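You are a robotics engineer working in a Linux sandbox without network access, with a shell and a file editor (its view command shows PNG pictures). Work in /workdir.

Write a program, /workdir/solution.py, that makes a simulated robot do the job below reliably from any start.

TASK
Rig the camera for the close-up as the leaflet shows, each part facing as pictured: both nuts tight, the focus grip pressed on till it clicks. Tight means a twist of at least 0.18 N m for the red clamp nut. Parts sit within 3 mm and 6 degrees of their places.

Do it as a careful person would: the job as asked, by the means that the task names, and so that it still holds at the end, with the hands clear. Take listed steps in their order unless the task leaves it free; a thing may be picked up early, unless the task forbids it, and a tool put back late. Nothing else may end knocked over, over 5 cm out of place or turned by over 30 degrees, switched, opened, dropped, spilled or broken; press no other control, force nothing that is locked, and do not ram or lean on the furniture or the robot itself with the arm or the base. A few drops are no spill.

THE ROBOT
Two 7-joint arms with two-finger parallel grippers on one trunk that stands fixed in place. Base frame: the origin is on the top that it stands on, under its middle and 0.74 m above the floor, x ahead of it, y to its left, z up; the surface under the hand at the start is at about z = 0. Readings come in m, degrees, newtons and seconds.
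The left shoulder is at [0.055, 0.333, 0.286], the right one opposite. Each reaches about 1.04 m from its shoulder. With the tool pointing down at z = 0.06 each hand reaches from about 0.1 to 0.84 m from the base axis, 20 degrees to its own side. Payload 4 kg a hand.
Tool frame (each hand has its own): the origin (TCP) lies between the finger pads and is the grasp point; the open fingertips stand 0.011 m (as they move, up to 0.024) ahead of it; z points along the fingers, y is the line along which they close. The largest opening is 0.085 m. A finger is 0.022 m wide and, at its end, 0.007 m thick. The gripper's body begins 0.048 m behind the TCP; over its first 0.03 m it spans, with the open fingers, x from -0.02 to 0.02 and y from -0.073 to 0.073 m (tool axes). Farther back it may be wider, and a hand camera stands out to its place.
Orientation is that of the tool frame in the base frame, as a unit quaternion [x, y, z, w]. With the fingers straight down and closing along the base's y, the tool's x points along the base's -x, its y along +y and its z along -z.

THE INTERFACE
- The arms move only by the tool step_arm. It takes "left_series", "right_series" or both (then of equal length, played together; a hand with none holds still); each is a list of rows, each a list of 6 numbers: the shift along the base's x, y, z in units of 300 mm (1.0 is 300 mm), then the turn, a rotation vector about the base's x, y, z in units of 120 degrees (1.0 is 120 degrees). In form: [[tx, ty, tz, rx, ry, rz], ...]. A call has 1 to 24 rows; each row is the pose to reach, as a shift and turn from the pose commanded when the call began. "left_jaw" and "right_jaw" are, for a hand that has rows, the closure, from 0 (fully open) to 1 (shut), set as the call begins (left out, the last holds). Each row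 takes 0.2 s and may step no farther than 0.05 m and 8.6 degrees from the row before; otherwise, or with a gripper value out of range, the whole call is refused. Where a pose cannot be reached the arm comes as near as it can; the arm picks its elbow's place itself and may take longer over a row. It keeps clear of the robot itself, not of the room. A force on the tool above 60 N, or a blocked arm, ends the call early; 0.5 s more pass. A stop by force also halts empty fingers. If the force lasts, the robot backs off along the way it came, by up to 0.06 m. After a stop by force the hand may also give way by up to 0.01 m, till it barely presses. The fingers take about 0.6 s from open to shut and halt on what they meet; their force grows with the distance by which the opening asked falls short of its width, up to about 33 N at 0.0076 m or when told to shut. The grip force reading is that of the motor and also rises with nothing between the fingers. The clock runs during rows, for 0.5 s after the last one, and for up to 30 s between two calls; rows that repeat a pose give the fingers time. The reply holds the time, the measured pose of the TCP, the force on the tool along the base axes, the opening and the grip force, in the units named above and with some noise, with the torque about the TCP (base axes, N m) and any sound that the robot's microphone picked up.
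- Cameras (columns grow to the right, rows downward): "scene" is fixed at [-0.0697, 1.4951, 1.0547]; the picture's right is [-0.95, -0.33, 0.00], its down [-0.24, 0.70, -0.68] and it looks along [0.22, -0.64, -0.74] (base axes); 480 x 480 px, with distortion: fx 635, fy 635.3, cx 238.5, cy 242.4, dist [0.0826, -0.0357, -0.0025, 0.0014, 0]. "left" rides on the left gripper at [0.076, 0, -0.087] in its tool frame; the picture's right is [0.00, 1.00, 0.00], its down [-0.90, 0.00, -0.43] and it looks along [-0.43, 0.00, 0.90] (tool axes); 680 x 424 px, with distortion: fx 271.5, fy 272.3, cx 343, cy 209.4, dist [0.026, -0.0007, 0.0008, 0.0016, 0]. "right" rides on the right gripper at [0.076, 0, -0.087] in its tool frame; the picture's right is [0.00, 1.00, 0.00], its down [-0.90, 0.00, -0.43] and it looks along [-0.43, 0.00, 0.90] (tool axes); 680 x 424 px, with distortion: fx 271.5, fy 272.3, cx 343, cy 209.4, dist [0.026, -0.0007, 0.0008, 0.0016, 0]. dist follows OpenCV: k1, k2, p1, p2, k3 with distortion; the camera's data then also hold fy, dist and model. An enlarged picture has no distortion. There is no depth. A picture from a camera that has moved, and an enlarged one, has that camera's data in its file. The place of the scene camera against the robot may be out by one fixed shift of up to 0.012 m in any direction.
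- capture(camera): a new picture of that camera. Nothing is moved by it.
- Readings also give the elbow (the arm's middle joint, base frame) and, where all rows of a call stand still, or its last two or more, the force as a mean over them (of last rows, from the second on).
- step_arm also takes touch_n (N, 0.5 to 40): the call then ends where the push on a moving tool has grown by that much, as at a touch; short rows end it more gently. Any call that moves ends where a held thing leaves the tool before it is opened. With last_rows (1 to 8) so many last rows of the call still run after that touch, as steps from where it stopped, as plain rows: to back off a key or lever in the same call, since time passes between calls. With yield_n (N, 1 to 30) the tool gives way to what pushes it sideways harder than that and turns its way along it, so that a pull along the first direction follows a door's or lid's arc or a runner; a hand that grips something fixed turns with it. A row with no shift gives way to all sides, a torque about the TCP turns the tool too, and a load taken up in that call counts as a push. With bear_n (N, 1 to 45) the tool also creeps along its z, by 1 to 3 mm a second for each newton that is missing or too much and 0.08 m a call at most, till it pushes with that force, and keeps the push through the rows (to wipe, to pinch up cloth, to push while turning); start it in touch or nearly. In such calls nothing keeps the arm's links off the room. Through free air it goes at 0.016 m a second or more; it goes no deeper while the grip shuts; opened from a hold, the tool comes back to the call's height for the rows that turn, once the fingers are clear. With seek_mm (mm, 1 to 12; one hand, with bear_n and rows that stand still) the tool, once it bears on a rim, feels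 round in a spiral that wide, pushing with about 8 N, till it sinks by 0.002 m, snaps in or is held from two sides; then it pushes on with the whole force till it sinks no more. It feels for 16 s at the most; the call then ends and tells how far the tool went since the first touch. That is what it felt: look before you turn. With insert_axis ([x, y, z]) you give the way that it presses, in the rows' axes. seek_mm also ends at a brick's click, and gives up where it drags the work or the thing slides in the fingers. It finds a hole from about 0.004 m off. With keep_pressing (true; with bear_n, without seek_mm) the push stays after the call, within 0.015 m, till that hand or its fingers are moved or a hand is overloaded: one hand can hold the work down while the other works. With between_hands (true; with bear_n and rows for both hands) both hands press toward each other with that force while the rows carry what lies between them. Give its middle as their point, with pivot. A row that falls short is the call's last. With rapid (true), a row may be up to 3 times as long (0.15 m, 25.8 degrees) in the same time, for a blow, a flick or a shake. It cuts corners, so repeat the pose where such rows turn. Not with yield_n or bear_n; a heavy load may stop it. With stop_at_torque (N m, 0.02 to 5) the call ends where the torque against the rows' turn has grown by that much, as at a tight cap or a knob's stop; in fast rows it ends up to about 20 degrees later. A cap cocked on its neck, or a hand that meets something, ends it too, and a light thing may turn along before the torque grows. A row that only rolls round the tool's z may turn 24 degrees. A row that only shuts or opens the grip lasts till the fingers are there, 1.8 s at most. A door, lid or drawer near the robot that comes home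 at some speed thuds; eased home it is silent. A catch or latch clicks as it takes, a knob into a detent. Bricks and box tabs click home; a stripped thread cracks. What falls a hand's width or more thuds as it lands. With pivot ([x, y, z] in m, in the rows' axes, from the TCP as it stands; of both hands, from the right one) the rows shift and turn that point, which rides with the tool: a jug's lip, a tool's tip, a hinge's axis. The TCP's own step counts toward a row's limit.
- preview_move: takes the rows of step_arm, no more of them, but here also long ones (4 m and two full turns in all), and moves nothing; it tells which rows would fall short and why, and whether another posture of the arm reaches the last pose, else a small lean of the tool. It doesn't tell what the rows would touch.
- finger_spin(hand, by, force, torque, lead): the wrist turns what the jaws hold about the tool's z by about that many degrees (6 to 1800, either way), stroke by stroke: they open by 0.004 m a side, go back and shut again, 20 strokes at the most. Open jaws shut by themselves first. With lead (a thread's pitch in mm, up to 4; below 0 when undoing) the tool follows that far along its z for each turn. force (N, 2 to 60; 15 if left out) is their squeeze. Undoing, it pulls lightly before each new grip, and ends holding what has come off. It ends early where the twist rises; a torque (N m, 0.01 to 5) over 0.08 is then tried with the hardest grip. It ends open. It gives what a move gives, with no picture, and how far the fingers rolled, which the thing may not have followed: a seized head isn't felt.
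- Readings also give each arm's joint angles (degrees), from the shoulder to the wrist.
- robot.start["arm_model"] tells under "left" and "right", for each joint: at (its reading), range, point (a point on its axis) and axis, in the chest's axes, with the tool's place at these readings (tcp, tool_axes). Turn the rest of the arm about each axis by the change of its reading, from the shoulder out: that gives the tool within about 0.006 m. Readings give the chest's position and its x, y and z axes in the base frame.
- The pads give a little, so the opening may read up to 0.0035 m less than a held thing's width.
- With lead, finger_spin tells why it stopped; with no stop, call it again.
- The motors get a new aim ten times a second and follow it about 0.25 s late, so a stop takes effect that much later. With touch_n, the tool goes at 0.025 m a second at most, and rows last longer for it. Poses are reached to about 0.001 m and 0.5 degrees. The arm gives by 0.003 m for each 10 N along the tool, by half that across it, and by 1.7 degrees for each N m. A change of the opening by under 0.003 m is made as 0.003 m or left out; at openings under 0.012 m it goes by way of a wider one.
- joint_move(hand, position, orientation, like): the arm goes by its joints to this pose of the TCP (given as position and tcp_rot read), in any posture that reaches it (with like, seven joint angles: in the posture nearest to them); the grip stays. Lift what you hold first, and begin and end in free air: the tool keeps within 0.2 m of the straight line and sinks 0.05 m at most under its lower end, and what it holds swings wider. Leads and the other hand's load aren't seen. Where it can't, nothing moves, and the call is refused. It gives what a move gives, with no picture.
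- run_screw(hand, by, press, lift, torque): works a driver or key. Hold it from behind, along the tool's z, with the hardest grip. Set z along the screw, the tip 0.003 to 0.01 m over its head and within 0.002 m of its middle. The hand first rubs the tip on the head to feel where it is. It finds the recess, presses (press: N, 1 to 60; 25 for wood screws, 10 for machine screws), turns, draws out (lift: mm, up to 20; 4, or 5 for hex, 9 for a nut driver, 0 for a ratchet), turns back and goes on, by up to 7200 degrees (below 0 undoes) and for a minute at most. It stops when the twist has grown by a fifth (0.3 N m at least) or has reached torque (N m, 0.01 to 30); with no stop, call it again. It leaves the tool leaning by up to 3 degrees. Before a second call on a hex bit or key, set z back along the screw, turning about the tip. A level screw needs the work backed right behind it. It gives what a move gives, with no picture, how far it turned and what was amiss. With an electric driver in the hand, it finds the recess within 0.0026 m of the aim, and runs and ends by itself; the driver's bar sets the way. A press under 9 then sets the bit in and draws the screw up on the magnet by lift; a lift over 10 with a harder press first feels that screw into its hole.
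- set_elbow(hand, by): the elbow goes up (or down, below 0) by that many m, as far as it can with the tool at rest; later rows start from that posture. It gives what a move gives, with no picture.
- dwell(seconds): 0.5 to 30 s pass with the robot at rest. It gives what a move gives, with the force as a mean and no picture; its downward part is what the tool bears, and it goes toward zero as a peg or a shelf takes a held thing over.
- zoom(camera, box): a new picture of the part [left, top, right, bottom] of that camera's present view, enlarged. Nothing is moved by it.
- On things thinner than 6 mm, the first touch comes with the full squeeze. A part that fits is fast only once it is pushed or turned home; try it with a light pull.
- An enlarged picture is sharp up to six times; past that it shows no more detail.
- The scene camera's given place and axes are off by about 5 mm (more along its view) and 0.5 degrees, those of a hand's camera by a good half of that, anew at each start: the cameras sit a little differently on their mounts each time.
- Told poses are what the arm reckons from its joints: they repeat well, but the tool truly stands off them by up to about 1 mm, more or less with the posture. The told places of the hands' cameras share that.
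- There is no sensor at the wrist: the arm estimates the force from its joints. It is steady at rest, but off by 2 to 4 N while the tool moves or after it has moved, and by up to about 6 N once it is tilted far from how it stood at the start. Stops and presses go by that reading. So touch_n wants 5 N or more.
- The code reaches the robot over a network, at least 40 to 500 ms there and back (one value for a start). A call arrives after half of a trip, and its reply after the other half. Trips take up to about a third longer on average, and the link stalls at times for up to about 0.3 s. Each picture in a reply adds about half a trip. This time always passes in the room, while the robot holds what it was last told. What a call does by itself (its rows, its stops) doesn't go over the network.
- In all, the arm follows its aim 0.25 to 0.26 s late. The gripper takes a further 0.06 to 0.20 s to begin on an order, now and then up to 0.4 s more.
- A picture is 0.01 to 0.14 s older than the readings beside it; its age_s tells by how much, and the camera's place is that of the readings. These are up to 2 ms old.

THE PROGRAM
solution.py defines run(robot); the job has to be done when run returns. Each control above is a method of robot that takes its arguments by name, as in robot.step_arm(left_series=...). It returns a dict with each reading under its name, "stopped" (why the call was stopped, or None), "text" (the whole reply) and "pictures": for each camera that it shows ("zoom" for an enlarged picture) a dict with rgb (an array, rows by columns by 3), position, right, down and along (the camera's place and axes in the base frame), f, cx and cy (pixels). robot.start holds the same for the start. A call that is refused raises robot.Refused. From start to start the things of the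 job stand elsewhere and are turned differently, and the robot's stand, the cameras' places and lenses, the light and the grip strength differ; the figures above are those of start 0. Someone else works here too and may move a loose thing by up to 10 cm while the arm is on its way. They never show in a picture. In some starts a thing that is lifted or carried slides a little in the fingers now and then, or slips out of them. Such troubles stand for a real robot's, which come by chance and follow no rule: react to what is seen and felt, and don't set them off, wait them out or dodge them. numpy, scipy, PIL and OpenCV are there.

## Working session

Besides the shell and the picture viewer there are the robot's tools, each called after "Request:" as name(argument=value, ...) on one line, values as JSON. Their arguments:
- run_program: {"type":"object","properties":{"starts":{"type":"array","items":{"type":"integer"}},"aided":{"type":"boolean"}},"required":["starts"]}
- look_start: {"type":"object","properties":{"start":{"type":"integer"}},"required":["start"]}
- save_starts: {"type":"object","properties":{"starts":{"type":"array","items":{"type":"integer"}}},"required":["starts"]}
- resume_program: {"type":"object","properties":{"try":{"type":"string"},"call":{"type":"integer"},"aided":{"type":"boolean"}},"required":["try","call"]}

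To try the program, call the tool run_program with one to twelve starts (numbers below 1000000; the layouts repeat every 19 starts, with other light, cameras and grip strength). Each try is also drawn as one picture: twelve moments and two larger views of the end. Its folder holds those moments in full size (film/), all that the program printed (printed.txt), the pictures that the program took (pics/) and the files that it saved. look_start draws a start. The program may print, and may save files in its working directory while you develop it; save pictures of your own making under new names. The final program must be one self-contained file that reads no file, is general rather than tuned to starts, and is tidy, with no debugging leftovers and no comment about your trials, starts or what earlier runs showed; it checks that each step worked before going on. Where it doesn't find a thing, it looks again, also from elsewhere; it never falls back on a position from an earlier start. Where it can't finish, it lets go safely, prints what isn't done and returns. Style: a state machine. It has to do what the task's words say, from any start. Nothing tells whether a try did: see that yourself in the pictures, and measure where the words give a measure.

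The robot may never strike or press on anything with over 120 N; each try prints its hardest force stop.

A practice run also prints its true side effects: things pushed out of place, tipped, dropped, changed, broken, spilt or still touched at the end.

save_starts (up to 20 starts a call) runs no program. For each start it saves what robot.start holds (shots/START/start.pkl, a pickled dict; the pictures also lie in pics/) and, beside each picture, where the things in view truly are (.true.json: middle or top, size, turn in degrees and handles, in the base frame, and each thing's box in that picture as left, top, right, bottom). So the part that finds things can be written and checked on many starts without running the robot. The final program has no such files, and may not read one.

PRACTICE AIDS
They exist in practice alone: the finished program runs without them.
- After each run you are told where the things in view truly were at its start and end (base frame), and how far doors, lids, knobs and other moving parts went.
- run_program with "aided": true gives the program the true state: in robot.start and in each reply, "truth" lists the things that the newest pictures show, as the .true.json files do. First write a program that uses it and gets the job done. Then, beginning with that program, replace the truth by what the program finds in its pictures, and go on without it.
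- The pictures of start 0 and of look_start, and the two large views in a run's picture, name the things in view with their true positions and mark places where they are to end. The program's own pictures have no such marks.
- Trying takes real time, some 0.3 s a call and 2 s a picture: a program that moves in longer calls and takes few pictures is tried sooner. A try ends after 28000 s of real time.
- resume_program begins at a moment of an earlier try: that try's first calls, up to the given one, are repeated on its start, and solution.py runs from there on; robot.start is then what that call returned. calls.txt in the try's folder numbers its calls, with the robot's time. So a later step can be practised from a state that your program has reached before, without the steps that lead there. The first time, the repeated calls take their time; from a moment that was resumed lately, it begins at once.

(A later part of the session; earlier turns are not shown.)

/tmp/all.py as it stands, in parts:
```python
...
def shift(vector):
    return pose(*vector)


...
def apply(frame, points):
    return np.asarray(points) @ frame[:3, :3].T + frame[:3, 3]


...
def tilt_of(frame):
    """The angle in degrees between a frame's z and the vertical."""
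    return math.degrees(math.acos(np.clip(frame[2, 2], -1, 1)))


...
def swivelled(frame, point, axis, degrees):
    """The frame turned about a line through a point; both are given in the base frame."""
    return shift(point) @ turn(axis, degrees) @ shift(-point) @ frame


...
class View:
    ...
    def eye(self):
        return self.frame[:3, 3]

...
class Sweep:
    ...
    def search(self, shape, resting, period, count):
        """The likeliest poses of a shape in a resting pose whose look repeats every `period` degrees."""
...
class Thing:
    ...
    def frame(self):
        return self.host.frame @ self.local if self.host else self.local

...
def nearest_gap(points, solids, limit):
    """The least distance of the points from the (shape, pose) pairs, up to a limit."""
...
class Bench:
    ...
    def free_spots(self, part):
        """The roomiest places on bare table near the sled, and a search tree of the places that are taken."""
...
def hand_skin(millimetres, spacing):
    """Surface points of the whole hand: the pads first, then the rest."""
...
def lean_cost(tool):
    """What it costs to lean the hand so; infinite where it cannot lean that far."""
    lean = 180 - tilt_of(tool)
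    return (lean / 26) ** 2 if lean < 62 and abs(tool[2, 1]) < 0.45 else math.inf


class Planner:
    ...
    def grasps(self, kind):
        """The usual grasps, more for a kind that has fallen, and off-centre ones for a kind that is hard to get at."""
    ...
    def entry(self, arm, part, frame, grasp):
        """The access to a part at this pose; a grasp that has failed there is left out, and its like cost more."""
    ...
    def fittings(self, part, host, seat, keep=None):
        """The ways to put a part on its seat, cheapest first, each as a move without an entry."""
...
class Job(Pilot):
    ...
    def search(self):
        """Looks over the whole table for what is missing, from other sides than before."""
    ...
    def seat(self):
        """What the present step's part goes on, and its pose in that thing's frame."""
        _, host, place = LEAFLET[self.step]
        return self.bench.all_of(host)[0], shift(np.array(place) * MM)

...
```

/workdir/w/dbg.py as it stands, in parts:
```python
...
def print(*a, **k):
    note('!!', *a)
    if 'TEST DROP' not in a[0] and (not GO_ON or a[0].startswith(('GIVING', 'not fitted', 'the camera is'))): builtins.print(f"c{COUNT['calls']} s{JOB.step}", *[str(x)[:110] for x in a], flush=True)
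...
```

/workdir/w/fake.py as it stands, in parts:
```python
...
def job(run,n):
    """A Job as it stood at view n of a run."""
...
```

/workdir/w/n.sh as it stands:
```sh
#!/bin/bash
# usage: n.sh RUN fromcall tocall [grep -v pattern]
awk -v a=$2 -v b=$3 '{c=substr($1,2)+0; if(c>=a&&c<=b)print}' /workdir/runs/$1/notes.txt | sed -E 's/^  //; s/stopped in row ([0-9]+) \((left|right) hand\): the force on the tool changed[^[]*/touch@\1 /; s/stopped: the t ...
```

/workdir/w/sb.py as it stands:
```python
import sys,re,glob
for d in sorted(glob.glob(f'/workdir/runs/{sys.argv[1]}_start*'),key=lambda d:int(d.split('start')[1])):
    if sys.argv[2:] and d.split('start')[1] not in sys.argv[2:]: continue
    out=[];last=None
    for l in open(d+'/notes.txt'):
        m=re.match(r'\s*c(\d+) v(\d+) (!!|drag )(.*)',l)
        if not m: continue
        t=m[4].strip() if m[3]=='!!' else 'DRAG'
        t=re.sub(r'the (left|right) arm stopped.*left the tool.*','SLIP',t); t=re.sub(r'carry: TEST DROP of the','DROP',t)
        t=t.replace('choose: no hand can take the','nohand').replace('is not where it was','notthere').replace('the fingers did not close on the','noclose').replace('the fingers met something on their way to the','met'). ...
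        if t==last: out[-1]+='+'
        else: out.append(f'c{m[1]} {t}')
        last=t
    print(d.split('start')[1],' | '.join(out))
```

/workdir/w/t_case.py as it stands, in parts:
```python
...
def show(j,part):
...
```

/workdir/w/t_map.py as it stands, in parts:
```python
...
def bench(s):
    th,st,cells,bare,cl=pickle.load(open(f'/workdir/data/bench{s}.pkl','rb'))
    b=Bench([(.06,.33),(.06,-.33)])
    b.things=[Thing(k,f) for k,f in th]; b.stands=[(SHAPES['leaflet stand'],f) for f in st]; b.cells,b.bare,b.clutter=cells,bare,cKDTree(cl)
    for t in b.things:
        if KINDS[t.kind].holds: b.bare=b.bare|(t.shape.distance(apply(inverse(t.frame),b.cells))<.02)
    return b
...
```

View /workdir/w/a.png

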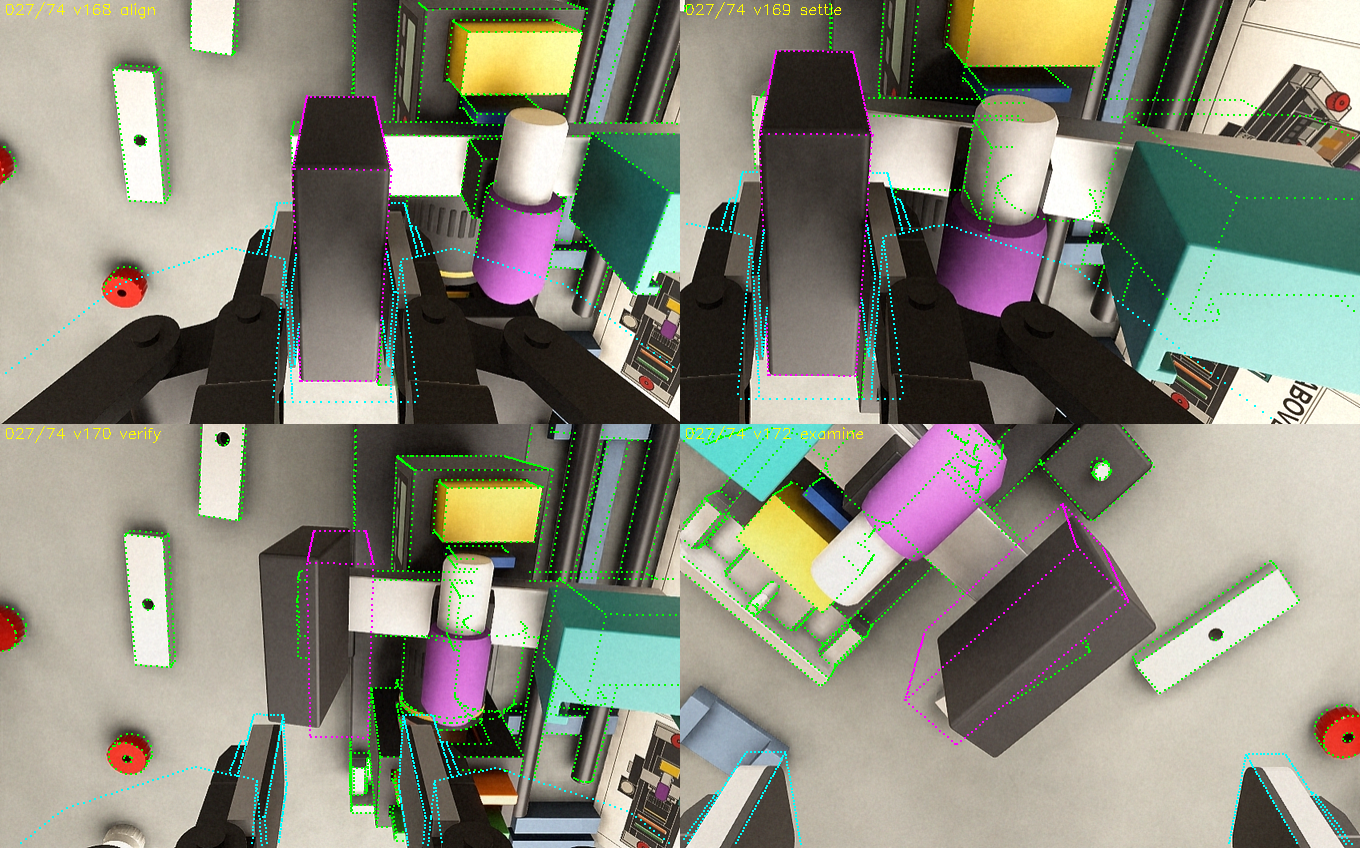

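```bash
cd /workdir && python3 w/show.py 027_start74 179 187; cp w/a.png /tmp/a1.png; python3 w/show.py 026_start72 191 192; python3 - <<'EOF'
import cv2,numpy as np
a=cv2.imread('/tmp/a1.png');b=cv2.imread('/workdir/w/a.png'); cv2.imwrite('/workdir/w/a.png',np.vstack([a,b]))
EOF
grep " v19[0-4] " runs/026_start72/notes.txt | cut -c1-170; w/n.sh 027_start74 525 545 'XXX' | cut -c1-175
```

```text
  c559 v190 load [e0.88 c0.98 x1.0 s0.79] 1.739 [ 0.1 -0. -0. ] [0. 0.1 0. ]
  c559 v190 sled 0.775 [ 0. -0.3 0.2 -1.3 -0.7 0.2]
  c559 v190 host 0.733 [0. 0.1 0. 0. 0.6 0.7]
  c561 v190 inserted 0 None [ 0.8 -0.6 1. 3.2 -3. -0.4] [2.1, 0.7, 1.3]
  c562 v191 load [e0.92 c0.99 x1.0 s0.83] 1.844 [-0.1 0. -0.1] [-0. -0.1 -0. ]
  c562 v191 settle 1.097
  c562 v191 bar 0.127 0.162 (0.0014 9.574)
  c565 v192 sled 0.767 [ 0.5 0.4 0.2 -1.2 0.3 -3.7]
  c565 v192 appraise [e0.90 c0.99 x1.0 s0.81] [ 0.6 -0.1 -0. ] [e0.90 c0.99 x1.0 s0.81] [ 1.3 -0.1 -0.7] 0.988
  c565 v192 == t=1410 step 18 diffuser left l0/0 tilt 0/0 w4 open 22/12 cost 0.0 
  c569 v194 inspect [e0.86 c0.51 x1.9 s0.54] [e0.94 c0.23 x1.0 s0.40] (0.0010 3.703) [485.1 79.7 4.2] 0.0247
  c572 v194 gripped None 0.0039 24.800 [ 0.1 0.3 -0.5 -1.6 -0. 1.4]
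c526 v187 load [e0.98 c0.97 x1.0 s0.87] 1.927 [0.1 0 -0.1] [0 0 0]
c526 v187 sled 0.672 [0.1 0.3 0 0 -0.3 -0.8]
c526 v187 host 0.113 [0 0.1 0 -0.7 -0.1 -0.4]
c528 v187 inserted 0 None [-0.2 0.1 0.4 1.4 -0.9 -2.1] [-0.4, 0.7, -0.8]
c529 v188 load [e0.97 c0.97 x1.0 s0.87] 1.925 [0.1 -0.1 0.1] [0 0.1 0]
c529 v188 settle -0.116
c529 v188 bar 0.196 0.214 (0.0003 3.516)
c530 v188 HEARD release heard: thud
c532 v189 sled 0.722 [-0.1 -0.5 -0.1 -0.2 -0.2 0.6]
c532 v189 appraise [e0.09 c0.75 x1.0 s0.06] [0.1 -0.1 2.1] [e0.21 c0.70 x1.0 s0.15] [1.1 2.5 12.8] 7.221
c539 v192 sled 0.574 [0.2 0.5 0.4 -0.5 0.2 1.1]
c539 v192 appraise [e0.11 c0.46 x3.0 s0.07] [0.7 0.3 0.4] [e0.17 c0.52 x3.0 s0.11] [3.9 2 -1] 13.719
c539 v192 !! examine: the monitor sits askew
c539 v192 !! no hand can take the monitor [361.1 41.7 113.5] 92.565
```

View /workdir/w/a.png

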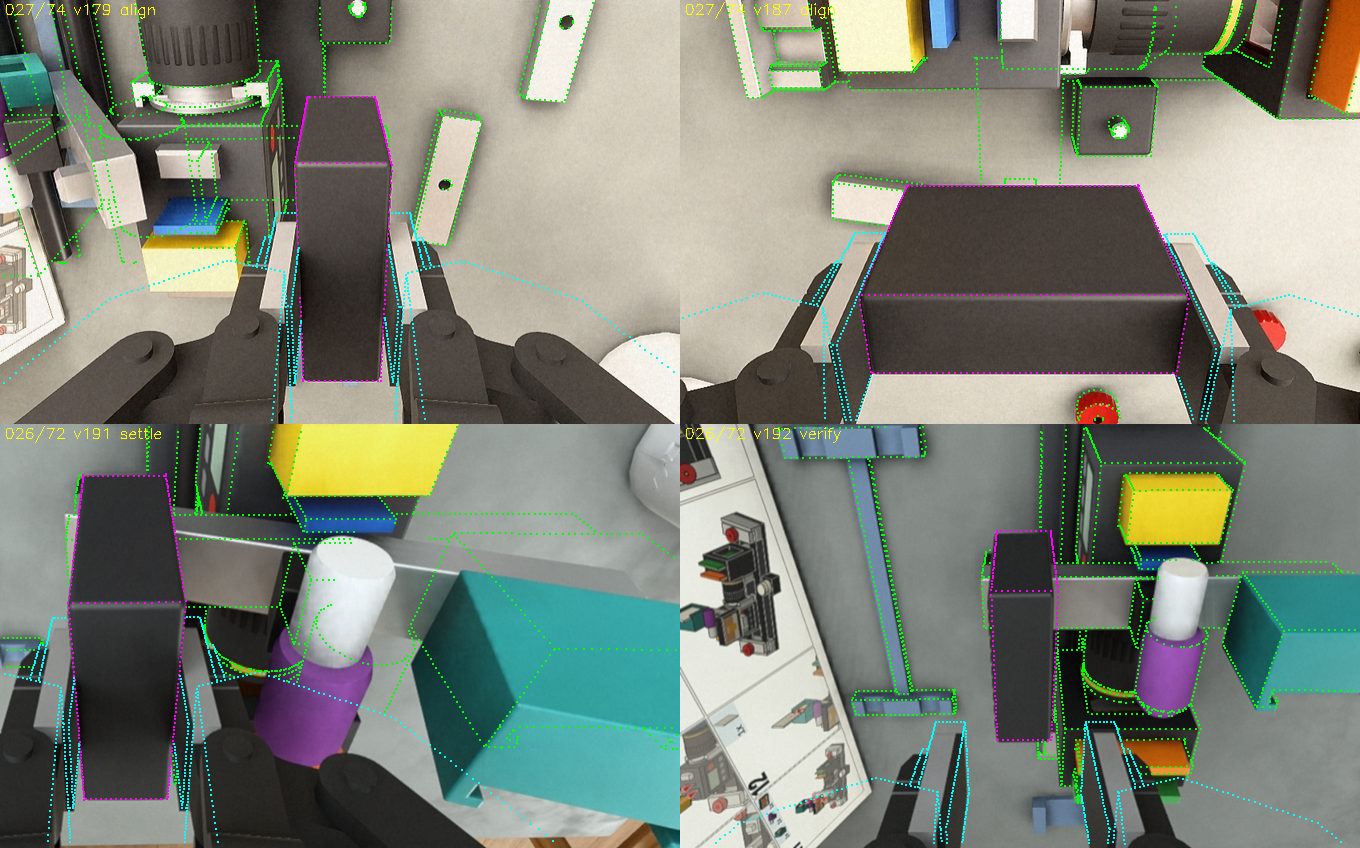

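```bash
cd /workdir && cat w/t_why.py; cat w/t_case.py; grep -n "no hand\|== t=.*\(nut\|grip\)" runs/027_start80/notes.txt runs/027_start84/notes.txt | cut -c10-150 | awk 'NR<=200' | grep -v "no hand" | head -50;  grep -n "no hand" runs/027_start80/notes.txt runs/027_start84/notes.txt | cut -c10-100 | awk 'NR%3==0'
```

```text
exec(open('/workdir/w/t_case.py').read().split("if __name__")[0])
def why(j,part,grasps):
    S=[(t.kind,t.shape,t.frame) for t in j.bench.things if t is not part]+[('stand',*s) for s in j.bench.stands]
    for g in grasps:
        tool=part.frame@g.tool
        if lean_cost(tool)>1.0: continue
        pads,rest=(apply(tool,p) for p in hand_skin(round(max(g.width*1e3+5,12.5)),.0035))
        hits=[(k,round(nearest_gap(pads,[(s,f)],.01)*1e3,1),round(nearest_gap(rest,[(s,f)],.01)*1e3,1)) for k,s,f in S]
        print(tool[:3,3]*1e3,f'lean {180-tilt_of(tool):.0f} x{tool[:2,0].round(1)} w{g.width*1e3:.0f} low {pads[:,2].min()*1e3:.1f}',[j.planner.reaches(a,tool) for a in j.arms],[h for h in hits if min(h[1],h[2]-2)<1])
j=job('025_start59',113); part=j.bench.all_of('cartridge')[0]
print(j.bench.sled.centre,[f[:3,3] for _,f in j.bench.stands],[(t.kind,t.centre*1e3) for t in j.bench.things if t.kind in CARDS+('card rack',)])
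why(j,part,edge_grasps('cartridge')[::2])
j=job('025_start51',283); part=j.bench.all_of('diffuser')[0]; part.put(raised(part.frame,6.3*MM-part.centre[2]))
why(j,part,rolling_grasps('diffuser'))
exec(open('/workdir/w/fake.py').read())
def show(j,part):
    t=time.time(); keep=part.frame; seq=[]
    for rep in range(4):
        m=j.planner.plan(part,*j.seat())
        if not m: seq.append('NONE'); break
        seq.append(f"{m.arm.side[0]}{180-tilt_of(part.frame@m.grasp.tool):.0f}/{180-tilt_of(m.goal@m.grasp.tool):.0f} w{m.grasp.width*1e3:.0f} c{m.cost:.1f}")
        if m.host: break
        part.put(m.goal)
    part.put(keep); print('   ',' > '.join(seq),f'{time.time()-t:.0f}s',flush=True)
if __name__=='__main__':
  for run,n,kind in (('025_start56',293,'diffuser'),('025_start59',113,'cartridge'),('025_start59',119,'cartridge'),('025_start57',176,'cartridge'),('025_start51',283,'diffuser')):
    j=job(run,n) ; 
    if not j.bench.all_of(kind):
        j=job(run,n); j.bench.refresh(views(run,n-3+(3 if n==113 and 0 else 0),n-2,n-1),j.v.tool[:3,3]*[1,1,0],True)
    if not j.bench.all_of(kind): print(run,'none'); continue
    part=j.part=j.bench.all_of(kind)[0]; j.planner.awkward={kind} if kind=='diffuser' else set(); j.step=[s[0] for s in LEAFLET].index(kind)
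    print(run,n,part.centre*1e3,tilt_of(part.frame),part.frame[:3,2]); show(j,part)
    if kind=='cartridge': part.put(upended(kind,part.frame)); show(j,part)
    if run.endswith('51'):
        part.put(raised(part.frame,6.3*MM-part.centre[2])); show(j,part)
start80/notes.txt:86:  c214 v79 == t=493 step 4 nut right l0/0 tilt 0/0 w29 open 47/37 cost 0.8 
start80/notes.txt:93:  c243 v87 == t=583 step 4 nut right l0/0 tilt 0/0 w29 open 47/37 cost 0.8 
start80/notes.txt:116:  c327 v114 == t=966 step 4 nut right l45/45 tilt 180/90 w29 open 47/47 cost 7.3 STAGE
start80/notes.txt:120:  c337 v116 == t=1009 step 4 nut right l45/45 tilt 180/90 w29 open 47/47 cost 9.3 STAGE
start80/notes.txt:140:  c406 v139 == t=1383 step 4 nut right l30/60 tilt 180/90 w29 open 47/47 cost 8.4 STAGE
start80/notes.txt:147:  c427 v144 == t=1444 step 4 nut right l30/60 tilt 90/0 w29 open 47/47 cost 7.1 STAGE
start80/notes.txt:154:  c454 v149 == t=1526 step 4 nut left l0/0 tilt 0/0 w29 open 47/37 cost 0.1 
start80/notes.txt:189:  c549 v172 == t=2010 step 5 nut right l60/30 tilt 180/90 w29 open 41/47 cost 9.3 STAGE
start84/notes.txt:71:  c195 v74 == t=456 step 4 nut right l24/24 tilt 0/0 w29 open 47/47 cost 4.5 STAGE
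start84/notes.txt:78:  c213 v78 == t=519 step 4 nut left l0/0 tilt 0/0 w29 open 47/37 cost 0.3 
start84/notes.txt:98:  c253 v86 == t=797 step 5 nut right l0/0 tilt 0/0 w29 open 47/37 cost 0.9 
start84/notes.txt:131:  c373 v124 == t=1354 step 5 nut right l45/45 tilt 180/90 w29 open 47/47 cost 7.4 STAGE
start84/notes.txt:140:  c402 v130 == t=1453 step 5 nut left l45/45 tilt 180/90 w29 open 47/47 cost 9.1 STAGE
start84/notes.txt:147:  c425 v135 == t=1528 step 5 nut left l45/45 tilt 90/0 w29 open 47/47 cost 6.4 STAGE
start84/notes.txt:156:  c457 v140 == t=1606 step 5 nut right l46/45 tilt 91/0 w29 open 47/47 cost 8.0 STAGE
start84/notes.txt:165:  c483 v146 == t=1661 step 5 nut right l46/45 tilt 91/0 w29 open 47/47 cost 8.0 STAGE
start84/notes.txt:167:  c487 v148 == t=1673 step 5 nut right l0/0 tilt 0/0 w29 open 47/37 cost 1.9 
start84/notes.txt:189:  c536 v160 == t=1978 step 6 grip right l12/12 tilt 0/0 w31 open 49/49 cost 4.4 STAGE
start84/notes.txt:196:  c553 v164 == t=2009 step 6 grip right l0/0 tilt 0/0 w31 open 49/39 cost 0.8 
start84/notes.txt:229:  c669 v199 == t=2611 step 6 grip right l46/45 tilt 179/90 w31 open 36/49 cost 12.0 STAGE
start84/notes.txt:233:  c687 v204 == t=2707 step 6 grip right l46/45 tilt 179/90 w31 open 36/49 cost 12.0 STAGE
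start84/notes.txt:239:  c703 v209 == t=2778 step 6 grip right l45/45 tilt 180/90 w31 open 43/49 cost 9.1 STAGE
start84/notes.txt:246:  c726 v214 == t=2871 step 6 grip left l0/0 tilt 90/90 w31 open 49/49 cost 3.9 STAGE
start84/notes.txt:253:  c746 v219 == t=2910 step 6 grip left l0/0 tilt 90/90 w31 open 49/49 cost 3.9 STAGE
start84/notes.txt:255:  c750 v221 == t=2934 step 6 grip left l3/0 tilt 93/90 w31 open 49/49 cost 3.9 STAGE
start84/notes.txt:262:  c768 v226 == t=2985 step 6 grip left l0/0 tilt 90/90 w31 open 49/49 cost 3.9 STAGE
start84/notes.txt:269:  c786 v231 == t=3034 step 6 grip left l0/0 tilt 90/90 w31 open 49/49 cost 3.9 STAGE
start84/notes.txt:276:  c804 v236 == t=3083 step 6 grip left l0/0 tilt 90/90 w31 open 49/49 cost 3.9 STAGE
start84/notes.txt:283:  c822 v241 == t=3135 step 6 grip left l0/0 tilt 90/90 w31 open 49/49 cost 3.9 STAGE
start84/notes.txt:290:  c840 v246 == t=3184 step 6 grip left l0/0 tilt 90/90 w31 open 49/49 cost 3.9 STAGE
start84/notes.txt:297:  c858 v251 == t=3234 step 6 grip left l0/0 tilt 90/90 w31 open 49/49 cost 3.9 STAGE
start84/notes.txt:304:  c876 v256 == t=3284 step 6 grip left l0/0 tilt 90/90 w31 open 49/49 cost 3.9 STAGE
start84/notes.txt:311:  c894 v261 == t=3332 step 6 grip left l0/0 tilt 90/90 w31 open 49/49 cost 3.9 STAGE
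start84/notes.txt:318:  c912 v266 == t=3380 step 6 grip left l0/0 tilt 90/90 w31 open 49/49 cost 3.9 STAGE
start84/notes.txt:325:  c930 v271 == t=3429 step 6 grip left l0/0 tilt 90/90 w31 open 49/49 cost 3.9 STAGE
start80/notes.txt:104:  c283 v102 !! no hand can take the nut [250.9 227.8 9.2] 179.996
start80/notes.txt:112:  c314 v111 !! no hand can take the nut [230.5 193.5 9.2] 179.991
start80/notes.txt:128:  c364 v127 !! no hand can take the nut [246.4 257. 9.1] 179.994
start80/notes.txt:136:  c395 v136 !! no hand can take the nut [215.4 276.3 9. ] 179.993
start80/notes.txt:178:  c510 v164 !! no hand can take the nut [42. 60. 9.2] 179.991
start84/notes.txt:110:  c293 v100 !! no hand can take the nut [267.2 223.9 9.4] 179.998
start84/notes.txt:119:  c329 v112 !! no hand can take the nut [257.1 206.7 9.2] 179.988
start84/notes.txt:127:  c360 v121 !! no hand can take the nut [238.5 175.6 9.2] 179.990
start84/notes.txt:207:  c587 v175 !! no hand can take the grip [253.1 176.5 12.8] 178.871
start84/notes.txt:215:  c617 v184 !! no hand can take the grip [248.2 173.8 12.6] 178.891
start84/notes.txt:223:  c645 v193 !! no hand can take the grip [244.5 174.2 12.6] 178.894
start84/notes.txt:235:  c693 v206 !! no hand can take the grip [240. 175.1 12.7] 179.146
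```

```bash
cd /workdir && w/n.sh 027_start80 545 563 XXX | cut -c1-170; grep -h "^5\(5[4-9]\|6[0-3]\) " runs/027_start80/log.txt | cut -c1-420; echo; grep -h "^\(386\|387\|437\|438\|44[01]\|471\|472\) " runs/027_start84/log.txt | cut -c1-420
```

```text
c545 v172 inserted 0 None [-0.1 -0.6 0.4 2.5 0 -1.1] [-0.7, 0.3, -0.5]
c549 v172 == t=2010 step 5 nut right l60/30 tilt 180/90 w29 open 41/47 cost 9.3 STAGE
c555 v174 inspect [e0.78 c0.77 x2.0 s0.63] [e0.76 c0.77 x1.0 s0.58] (0.0005 4.971) [42.6 60.7 18] 180.000
c558 v174 gripped None 0.0300 24.700 [0.4 0.7 0 -1.4 -1.7 0]
c559 v175 in hand [e0.92 c0.75 x1.0 s0.69] [0.5 0.6 0.2] [0 -0.3 -0.1]
c560 v175 !! grasp: the right arm stopped: its pose is out of reach
c561 v175 !! recover: the right arm stopped: its pose is out of reach
c562 v175 !! recover: the right arm stopped: its pose is out of reach
c563 v175 !! recover: the right arm stopped: its pose is out of reach
554 t=2025.8 inspect set_elbow {'hand': 'right', 'by': 0.17} p=[0.1271, 0.0625, 0.0635] F=[1.1, 0.0, 1.9] w=0.0404 q=[45.7, 60.8, -6.8, 90.2, -36.8, 77.6, 154.5] 
555 t=2025.8 inspect zoom {'camera': 'right', 'box': [255, 147, 426, 254]} p=[0.1271, 0.0625, 0.0635] F=[1.1, 0.0, 1.9] w=0.0404 q=[45.7, 60.8, -6.8, 90.2, -36.8, 77.6, 154.5] 
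556 t=2031.3 grasp step_arm {'right_series': 1, 'right_jaw': 0.52} p=[0.1181, 0.063, 0.0581] F=[0.9, 0.1, 3.2] w=0.0404 q=[46.1, 61.1, -7.4, 91.2, -37.2, 76.0, 154.8] 
557 t=2034.9 grasp step_arm {'right_series': 14, 'touch_n': 7.0} p=[0.0572, 0.0615, 0.0234] F=[0.3, -2.3, 1.4] w=0.0404 q=[49.7, 63.8, -10.0, 97.8, -41.3, 66.0, 158.0] 
558 t=2036.2 grasp step_arm {'right_series': 1, 'right_jaw': 1.0} p=[0.058, 0.0618, 0.023] F=[0.8, -1.9, 0.4] w=0.03 q=[49.6, 64.0, -9.9, 97.5, -41.2, 66.3, 157.8] 
559 t=2036.2 grasp zoom {'camera': 'right', 'box': [234, 203, 440, 332]} p=[0.058, 0.0618, 0.023] F=[0.8, -1.9, 0.4] w=0.03 q=[49.6, 64.0, -9.9, 97.5, -41.2, 66.3, 157.8] 
560 t=2037.8 grasp step_arm {'right_series': 5} p=[0.0577, 0.0616, 0.0274] F=[2.1, 0.1, 1.2] w=0.03 q=[49.6, 63.4, -10.1, 97.8, -41.2, 66.5, 157.5] right hand out of reach, approached as far as the arm can: row 2 (row 2: the arm would meet the robot's body; short by 0.008 m and 0.0 degrees)
561 t=2038.7 recover step_arm {'right_series': 5} p=[0.0577, 0.0616, 0.0272] F=[2.1, 0.1, 1.3] w=0.03 q=[49.6, 63.4, -10.1, 97.8, -41.2, 66.5, 157.5] right hand out of reach, approached as far as the arm can: row 1 (row 1: the arm would meet the robot's body; short by 0.006 m and 0.0 degrees)
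562 t=2039.7 recover step_arm {'right_series': 5} p=[0.0577, 0.0616, 0.0273] F=[2.1, 0.1, 1.2] w=0.03 q=[49.6, 63.4, -10.1, 97.8, -41.2, 66.5, 157.5] right hand out of reach, approached as far as the arm can: row 1 (row 1: the arm would meet the robot's body; short by 0.006 m and 0.0 degrees)
563 t=2040.6 recover step_arm {'right_series': 5} p=[0.0577, 0.0616, 0.0273] F=[2.1, 0.1, 1.3] w=0.03 q=[49.6, 63.4, -10.1, 97.8, -41.2, 66.5, 157.5] right hand out of reach, approached as far as the arm can: row 1 (row 1: the arm would meet the robot's body; short by 0.006 m and 0.0 degrees)

386 t=1403.3 carry step_arm {'right_series': 1} p=[0.0852, -0.1212, 0.0529] F=[-1.1, -2.5, -0.8] w=0.0299 q=[111.0, 49.5, -29.4, 136.6, 59.6, 61.5, -18.1] 
387 t=1404.4 align step_arm {'right_series': 3, 'touch_n': 7.0} p=[0.085, -0.1212, 0.0489] F=[-0.6, -2.1, -1.6] w=0.0299 q=[112.7, 49.6, -26.9, 136.6, 59.7, 59.7, -17.8] right hand out of reach, approached as far as the arm can: row 2 (row 2: the arm would meet the robot's body; short by 0.005 m and 0.0 degrees)
437 t=1560.8 carry step_arm {'left_series': 20} p=[0.4803, 0.4207, 0.1411] F=[-1.7, -0.1, -2.2] w=0.0299 q=[-175.4, -67.7, -95.0, 97.2, -74.3, 117.5, 169.6] left hand out of reach, approached as far as the arm can: row 20 (row 20: joint 1, 6 at its end (1 is at the shoulder); short by 0.006 m and 1.0 degrees)
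438 t=1561.8 carry step_arm {'left_series': 5} p=[0.4802, 0.4208, 0.1409] F=[-2.2, -0.3, -2.4] w=0.0299 q=[-175.4, -67.7, -95.1, 97.2, -74.3, 117.5, 169.5] left hand out of reach, approached as far as the arm can: row 1 (row 1: joint 1, 6 at its end (1 is at the shoulder); short by 0.045 m and 7.0 degrees)
440 t=1563.8 recover step_arm {'left_series': 20} p=[0.4772, 0.4269, 0.1496] F=[-2.2, -1.9, -3.1] w=0.0299 q=[-175.4, -66.6, -93.8, 98.2, -73.8, 117.1, 168.5] left hand out of reach, approached as far as the arm can: row 1 (row 1: joint 1, 6 at its end (1 is at the shoulder); short by 0.02 m and 5.0 degrees)
441 t=1565.9 recover step_arm {'left_series': 8} p=[0.4768, 0.4246, 0.3157] F=[-1.2, -1.9, -3.3] w=0.0299 q=[-175.4, -43.1, -99.8, 84.0, -59.6, 117.6, 148.5] left hand out of reach, approached as far as the arm can: row 7 (row 7: joint 1, 6 at its end (1 is at the shoulder); short by 0.018 m and 0.0 degrees)
471 t=1639.5 carry zoom {'camera': 'right', 'box': [254, 193, 428, 302]} p=[0.0904, -0.1219, 0.0528] F=[-1.0, -3.2, -0.1] w=0.0293 q=[114.9, 47.7, -22.9, 137.5, 58.8, 56.8, -15.5] 
472 t=1642.0 carry step_arm {'right_series': 2} p=[0.0904, -0.1217, 0.053] F=[-1.5, -3.2, -0.3] w=0.0293 q=[114.8, 47.6, -23.0, 137.5, 58.8, 56.8, -15.4] right hand out of reach, approached as far as the arm can: row 1 (row 1: the arm would meet the robot's body; short by 0.002 m and 6.0 degrees)
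```

```bash
cd /workdir && cat > /tmp/t.py <<'EOF'
exec(open('/workdir/w/t_case.py').read().split("if __name__")[0])
j=job('027_start84',221); P=j.planner; part=j.part; print(part.kind,part.centre,part.frame[:3,2],j.bench.fallen)
print([s.round(2).tolist() for s in j.bench.free_spots(part)[0]])
n=0
for arm,g in product(j.arms,P.grasps('grip')):
    if lean_cost(g.tool)<math.inf:
        e=P.entry(arm,part,part.frame,g)
        if e: print(arm.side,f'{180-tilt_of(part.frame@g.tool):.0f}/{180-tilt_of(g.tool):.0f} w{g.width*1e3:.0f} c{e.cost:.1f}',end=' | ')
print(); print(len(P.fittings(part,*j.seat()))); show(j,part)
EOF
python3 /tmp/t.py; w/n.sh 027_start84 726 770 'load|sled' | cut -c1-150
```

```text
grip [ 0.102 -0.121  0.016] [1. 0. 0.] {'rod', 'nut', 'clamp', 'grip'}
[[0.1, -0.12], [0.06, 0.18], [0.12, 0.19], [0.18, 0.16], [0.21, 0.06], [0.12, -0.06], [0.06, 0.46], [0.15, -0.16], [0.06, -0.17], [0.14, -0.0], [0.39, 0.49], [0.28, 0.49], [0.25, 0.34], [0.49, 0.49], [0.17, 0.34], [0.23, 0.19]]
left 30/60 w31 c0.7 | left 45/45 w31 c5.2 | right 30/60 w31 c1.8 | right 45/45 w31 c6.5 | 
288
    l45/45 w31 c10.8 > l0/0 w31 c0.8 16s
c726 v214 == t=2871 step 6 grip left l0/0 tilt 90/90 w31 open 49/49 cost 3.9 STAGE
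c732 v216 inspect [e0.77 c0.68 x2.0 s0.57] [e0.87 c0.55 x1.0 s0.54] (0.0059 3.343) [92.1 -115.1 17.9] 92.552
c735 v216 gripped None 0.0317 30.800 [0 0.3 0.5 3.5 -2.7 2]
c736 v217 in hand [e0.84 c0.30 x1.0 s0.39] [0.1 0.1 0.6] [0 -0.2 0.1]
c744 v219 inserted 0 None [-0.3 -0.1 0.6 -1.8 -0.3 1.7] [-0.3, 1.4, 2.8]
c746 v219 == t=2910 step 6 grip left l0/0 tilt 90/90 w31 open 49/49 cost 3.9 STAGE
c750 v221 inspect [e0.74 c0.70 x2.0 s0.56] [e0.91 c0.59 x1.0 s0.59] (0.0208 4.952) [93.6 -99.8 16.7] 93.055
c750 v221 == t=2934 step 6 grip left l3/0 tilt 93/90 w31 open 49/49 cost 3.9 STAGE
c754 v223 inspect [e0.74 c0.68 x2.0 s0.55] [e0.89 c0.56 x1.0 s0.56] (0.0018 1.197) [93.3 -100 18.5] 92.820
c757 v223 gripped None 0.0312 30.800 [-0.4 -0.3 -0.1 -2.1 -1.7 -0.9]
c758 v224 in hand [e0.69 c0.38 x0.9 s0.35] [0.3 0.1 0.7] [0 -1.2 0]
c766 v226 inserted 0 None [0 -0.2 1.1 2.1 1 4.7] [0.0, 0.0, 3.2]
c768 v226 == t=2985 step 6 grip left l0/0 tilt 90/90 w31 open 49/49 cost 3.9 STAGE
```

```bash
cd /workdir && cat > /tmp/t.py <<'EOF'
exec(open('/workdir/w/fake.py').read())
import glob,re
j=job('027_start80',175); b=j.bench
def fk(arm,q):
    m=j.link.robot.start['arm_model'][arm.side]; T=np.eye(4); pts=[]
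    for at,p,ax,qq in zip(m['at'],m['point'],m['axis'],q):
        pts.append(apply(T,p)); T=T@swivelled(np.eye(4),np.array(p),np.array(ax),qq-at)
    F=np.eye(4); F[:3,:3]=np.array(m['tool_axes']).T; F[:3,3]=m['tcp']
    return shift((0,0,.2856))@T@F, np.array(pts)+(0,0,.2856)
rows=[]; ok=[]
for f in sorted(glob.glob('/workdir/runs/02[1-7]_*/log.txt')):
    last=None
    for l in open(f):
        m=re.search(r"^(\d+) .*step_arm \{'(left|right)_series.* p=(\[.*?\]).* w=([\d.]+) q=(\[.*?\])(.*)",l)
        if not m: continue
        p=np.array(eval(m[3])); arm=j.arms[m[2]=='right']; q=eval(m[5]); bad="robot's body" in m[6]
        near=min(np.hypot(*p[:2]),np.hypot(p[0]-.06,abs(p[1])-.33))<.25
        if not (bad or near): continue
        if last is not None and np.linalg.norm(p-last)<.004 and not bad: continue
        last=p; T,pts=fk(arm,q); T[:3,3]=p
        rest=apply(T,np.vstack(hand_skin(round(float(m[4])*1e3),.01)))
        g=[round(nearest_gap(rest,[s],.1)*1e3) for s in b.robot]
        r=(f.split('/')[3],m[1],m[2][0],(p*1e3).round().tolist(),round(180-tilt_of(T)),q[3],g)
        (rows if bad else ok).append(r)
seen=set()
for r in rows:
    k=(r[0],tuple(np.round(np.array(r[3])/20)))
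    if k not in seen: seen.add(k); print(*r)
print(len(ok))
for i in range(3): print('ok',i,[(r[6][i],r[4]) for r in sorted(ok,key=lambda r:r[6][i])[:14]])
print('q4',[(r[5],r[4]) for r in sorted(ok,key=lambda r:-r[5])[:20]])
EOF
python3 /tmp/t.py
```

```text
027_start80 560 r [58.0, 62.0, 27.0] 60 97.8 [5, 100, 100]
027_start84 387 r [85.0, -121.0, 49.0] 45 136.6 [17, 100, 80]
027_start84 472 r [90.0, -122.0, 53.0] 45 137.5 [19, 100, 78]
3340
ok 0 [(2, 60), (6, 60), (10, 24), (11, 0), (11, 36), (12, 0), (12, 0), (12, 0), (12, 12), (12, 15), (12, 12), (12, 12), (12, 12), (13, 2)]
ok 1 [(9, 6), (9, 6), (9, 6), (12, 5), (12, 0), (12, 0), (17, 36), (18, 12), (18, 24), (19, 12), (20, 0), (20, 24), (20, 12), (21, 24)]
ok 2 [(16, 12), (16, 12), (16, 0), (16, 12), (17, 12), (17, 0), (17, 0), (17, 0), (17, 0), (18, 0), (18, 12), (18, 12), (18, 12), (18, 0)]
q4 [(144.6, 0), (143.9, 12), (143.5, 0), (143.5, 60), (143.5, 60), (143.4, 10), (143.4, 12), (143.3, 12), (143.2, 24), (143.1, 24), (142.9, 10), (142.9, 12), (142.8, 0), (142.8, 0), (142.6, 0), (142.6, 0), (142.6, 1), (142.5, 12), (142.5, 0), (142.5, 0)]
```

```bash
cd /workdir && w/n.sh 027_start77 233 335 'load|sled|appraise' | cut -c1-170 | head -40;  w/n.sh 027_start79 480 670 'load|sled|appraise' | cut -c1-150 | head -24; python3 w/sb.py 027 79 | cut -c1500-3500 | sed 's/no hand can take/NH/g' | tr '|' '\n' | grep -v cartridge | tr '\n' '|'
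```

```text
c233 v84 !! carry: TEST DROP of the orange
c240 v87 looked round [] [('orange', array([456.1, -78.2, 24]), 89.6755714547177)]
c247 v90 !! no hand can take the orange [456.1 -78.2 24] 89.676
c255 v93 inspect [e0.63 c0.83 x3.0 s0.53] [e0.76 c0.90 x1.0 s0.65] (0.0002 0.0927) [456.7 -120.8 23.6] 89.686
c255 v93 !! no hand can take the orange [456.3 -78.3 23.8] 89.686
c261 v96 inspect [e0.60 c0.81 x3.0 s0.50] [e0.63 c0.60 x1.0 s0.41] (0.0002 0.0177) [456.9 -120.6 23.6] 89.688
c261 v96 !! no hand can take the orange [456.5 -78.1 23.8] 89.688
c264 v96 drag left [456.5 -68.1 50.5] [0 -40 0] 0.0000 None [0 -0.1 -0.3] [1.6, -0.6, 0.8]
c265 v96 dragged [0.1 -40.8 0.4] [-0.2, -2.0, 0.3]
c272 v99 looked round [] [('orange', array([461.2, -77.9, 20.2]), 82.06902329833369)]
c279 v102 !! no hand can take the orange [461.2 -77.9 20.2] 82.069
c286 v105 inspect [e0.69 c0.58 x3.0 s0.47] [e0.75 c0.47 x1.0 s0.43] (0.0004 1.813) [460.4 -119.8 14] 80.814
c286 v105 !! no hand can take the orange [461.1 -77.9 20.8] 80.814
c293 v108 inspect [e0.73 c0.71 x3.0 s0.56] [e0.66 c0.28 x1.0 s0.30] (0.0004 0.0401) [460.4 -119.5 13.8] 80.834
c293 v108 !! scrutinize: the orange is not where it was
c300 v111 looked round [] [('orange', array([461 , -78.1, 20]), 80.2132213828786)]
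c300 v111 !! no hand can take the orange [461 -78.1 20] 80.213
c303 v111 drag left [461 -78.1 48.4] [0 15 0] 0.0000 None [0.6 -0.2 0.8] [1.1, -1.6, 3.8]
c304 v111 dragged [0.4 14.6 0.6] [0.2, -3.0, 2.6]
c311 v114 looked round [] [('orange', array([461.1, -63.5, 20.7]), 83.07680702536723)]
c311 v114 !! no hand can take the orange [461.1 -63.5 20.7] 83.077
c318 v117 inspect [e0.70 c0.68 x3.0 s0.53] [e0.64 c0.26 x1.0 s0.28] (0.0005 0.0895) [459.9 -105.2 15.5] 83.086
c318 v117 !! scrutinize: the orange is not where it was
c325 v120 looked round [] [('orange', array([462.3, -63.9, 27.2]), 92.43802632814595)]
c325 v120 !! no hand can take the orange [462.3 -63.9 27.2] 92.438
c332 v123 inspect [e0.51 c0.76 x3.0 s0.41] [e0.43 c0.65 x1.0 s0.30] (0.0097 8.616) [460.9 -105.5 19.4] 84.283
c332 v123 !! scrutinize: the orange is not where it was
c480 v183 dragged [13.2 -7.3 0.1] [-0.2, -0.5, 0.5]
c487 v186 looked round [] [('green', array([450.7, 232.6, 21.8]), 84.96664847963733)]
c487 v186 !! no hand can take the green [450.7 232.6 21.8] 84.967
c494 v189 inspect [e0.57 c0.95 x3.0 s0.53] [e0.60 c0.94 x1.0 s0.52] (0.0005 0.307) [454.8 190.8 18.4] 84.964
c494 v189 !! no hand can take the green [450.7 232.9 22.1] 84.964
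c500 v192 inspect [e0.67 c0.95 x3.0 s0.63] [e0.72 c0.91 x1.0 s0.61] (0.0019 0.692) [455 191 20.2] 85.583
c500 v192 !! no hand can take the green [450.8 233.2 23.5] 85.583
c502 v192 drag left [450.8 233.2 50.5] [0 15 0] 0.0000 None [-0.2 0.1 0.3] [0.2, 0.1, 0.1]
c503 v192 dragged [-0.4 15.1 0.2] [-0.1, 0.7, -0.7]
c510 v195 looked round [] [('green', array([450.7, 234.8, 22.4]), 86.50196631488849)]
c510 v195 !! no hand can take the green [450.7 234.8 22.4] 86.502
c517 v198 inspect [e0.63 c0.95 x3.0 s0.59] [e0.55 c0.89 x1.0 s0.46] (0.0006 0.340) [458.6 193.5 20.1] 86.509
c517 v198 !! no hand can take the green [450.5 235.1 22.7] 86.509
c524 v201 inspect [e0.69 c0.93 x3.0 s0.63] [e0.73 c0.98 x1.0 s0.66] (0.0003 0.206) [458.8 193.3 20.2] 86.522
c524 v201 !! no hand can take the green [450.5 234.9 22.8] 86.522
c526 v201 drag left [450.5 234.9 49.5] [7.5 -13 0] 0.0000 None [0.5 0.2 0] [-0.1, 1.5, -0.3]
c527 v201 dragged [8 -13.3 -0.1] [-0.8, 1.0, -0.8]
c534 v204 looked round [] [('green', array([450.5, 234.6, 22.6]), 87.48366181575207)]
c534 v204 !! no hand can take the green [450.5 234.6 22.6] 87.484
c541 v207 inspect [e0.71 c0.94 x3.0 s0.66] [e0.74 c0.98 x1.0 s0.66] (0.0003 0.0239) [458.7 193.2 20.8] 87.480
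c541 v207 !! no hand can take the green [450.6 234.9 22.7] 87.480
c547 v210 inspect [e0.71 c0.95 x3.0 s0.66] [e0.71 c0.89 x1.0 s0.59] (0.0004 0.0755) [458.6 193.6 20.8] 87.493
c547 v210 !! no hand can take the green [450.5 235.3 22.6] 87.493
c549 v210 drag left [440.5 235.3 47.8] [7.5 -13 0] 0.0000 None [-0.1 0.7 0] [0.6, 0.2, -0.7]
140.6 22.4] 87.440 | c305 GIVING UP | c316 DROP battery | c427 DROP green | c440 NH green [449.8 234.1 22.6] 87.747 | c447 NH green [450. 233.9 22.6] 87.725 | c453 NH green [449.8 234. 22.8] 86.314 | c455 DRAG | c463 NH green [450.1 233.4 22.2] 84.952 | c470 NH green [449.9 233.9 22.4] 84.961 | c477 NH green [450. 233.6 22.6] 84.967 | c479 DRAG | c487 NH green [450.7 232.6 21.8] 84.967 | c494 NH green [450.7 232.9 22.1] 84.964 | c500 NH green [450.8 233.2 23.5] 85.583 | c502 DRAG | c510 NH green [450.7 234.8 22.4] 86.502 | c517 NH green [450.5 235.1 22.7] 86.509 | c524 NH green [450.5 234.9 22.8] 86.522 | c526 DRAG | c534 NH green [450.5 234.6 22.6] 87.484 | c541 NH green [450.6 234.9 22.7] 87.480 | c547 NH green [450.5 235.3 22.6] 87.493 | c549 DRAG | c557 NH green [450.4 234.6 22.2] 87.421 | c564 NH green [450.6 235.2 22.5] 87.409 | c571 NH green [450.5 235. 22.8] 87.395 | c573 DRAG | c581 NH green [449.8 248.3 22.7] 90.565 | c588 NH green [449.9 248.6 23. ] 90.529 | c595 NH green [449.7 248.9 23. ] 90.518 | c597 DRAG | c605 NH green [449.9 248.1 23.1] 89.704 | c612 NH green [449.8 248.7 23.2] 89.692 | c619 NH green [450. 248.5 23.3] 89.684 | c621 DRAG | c629 NH green [449.9|
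```

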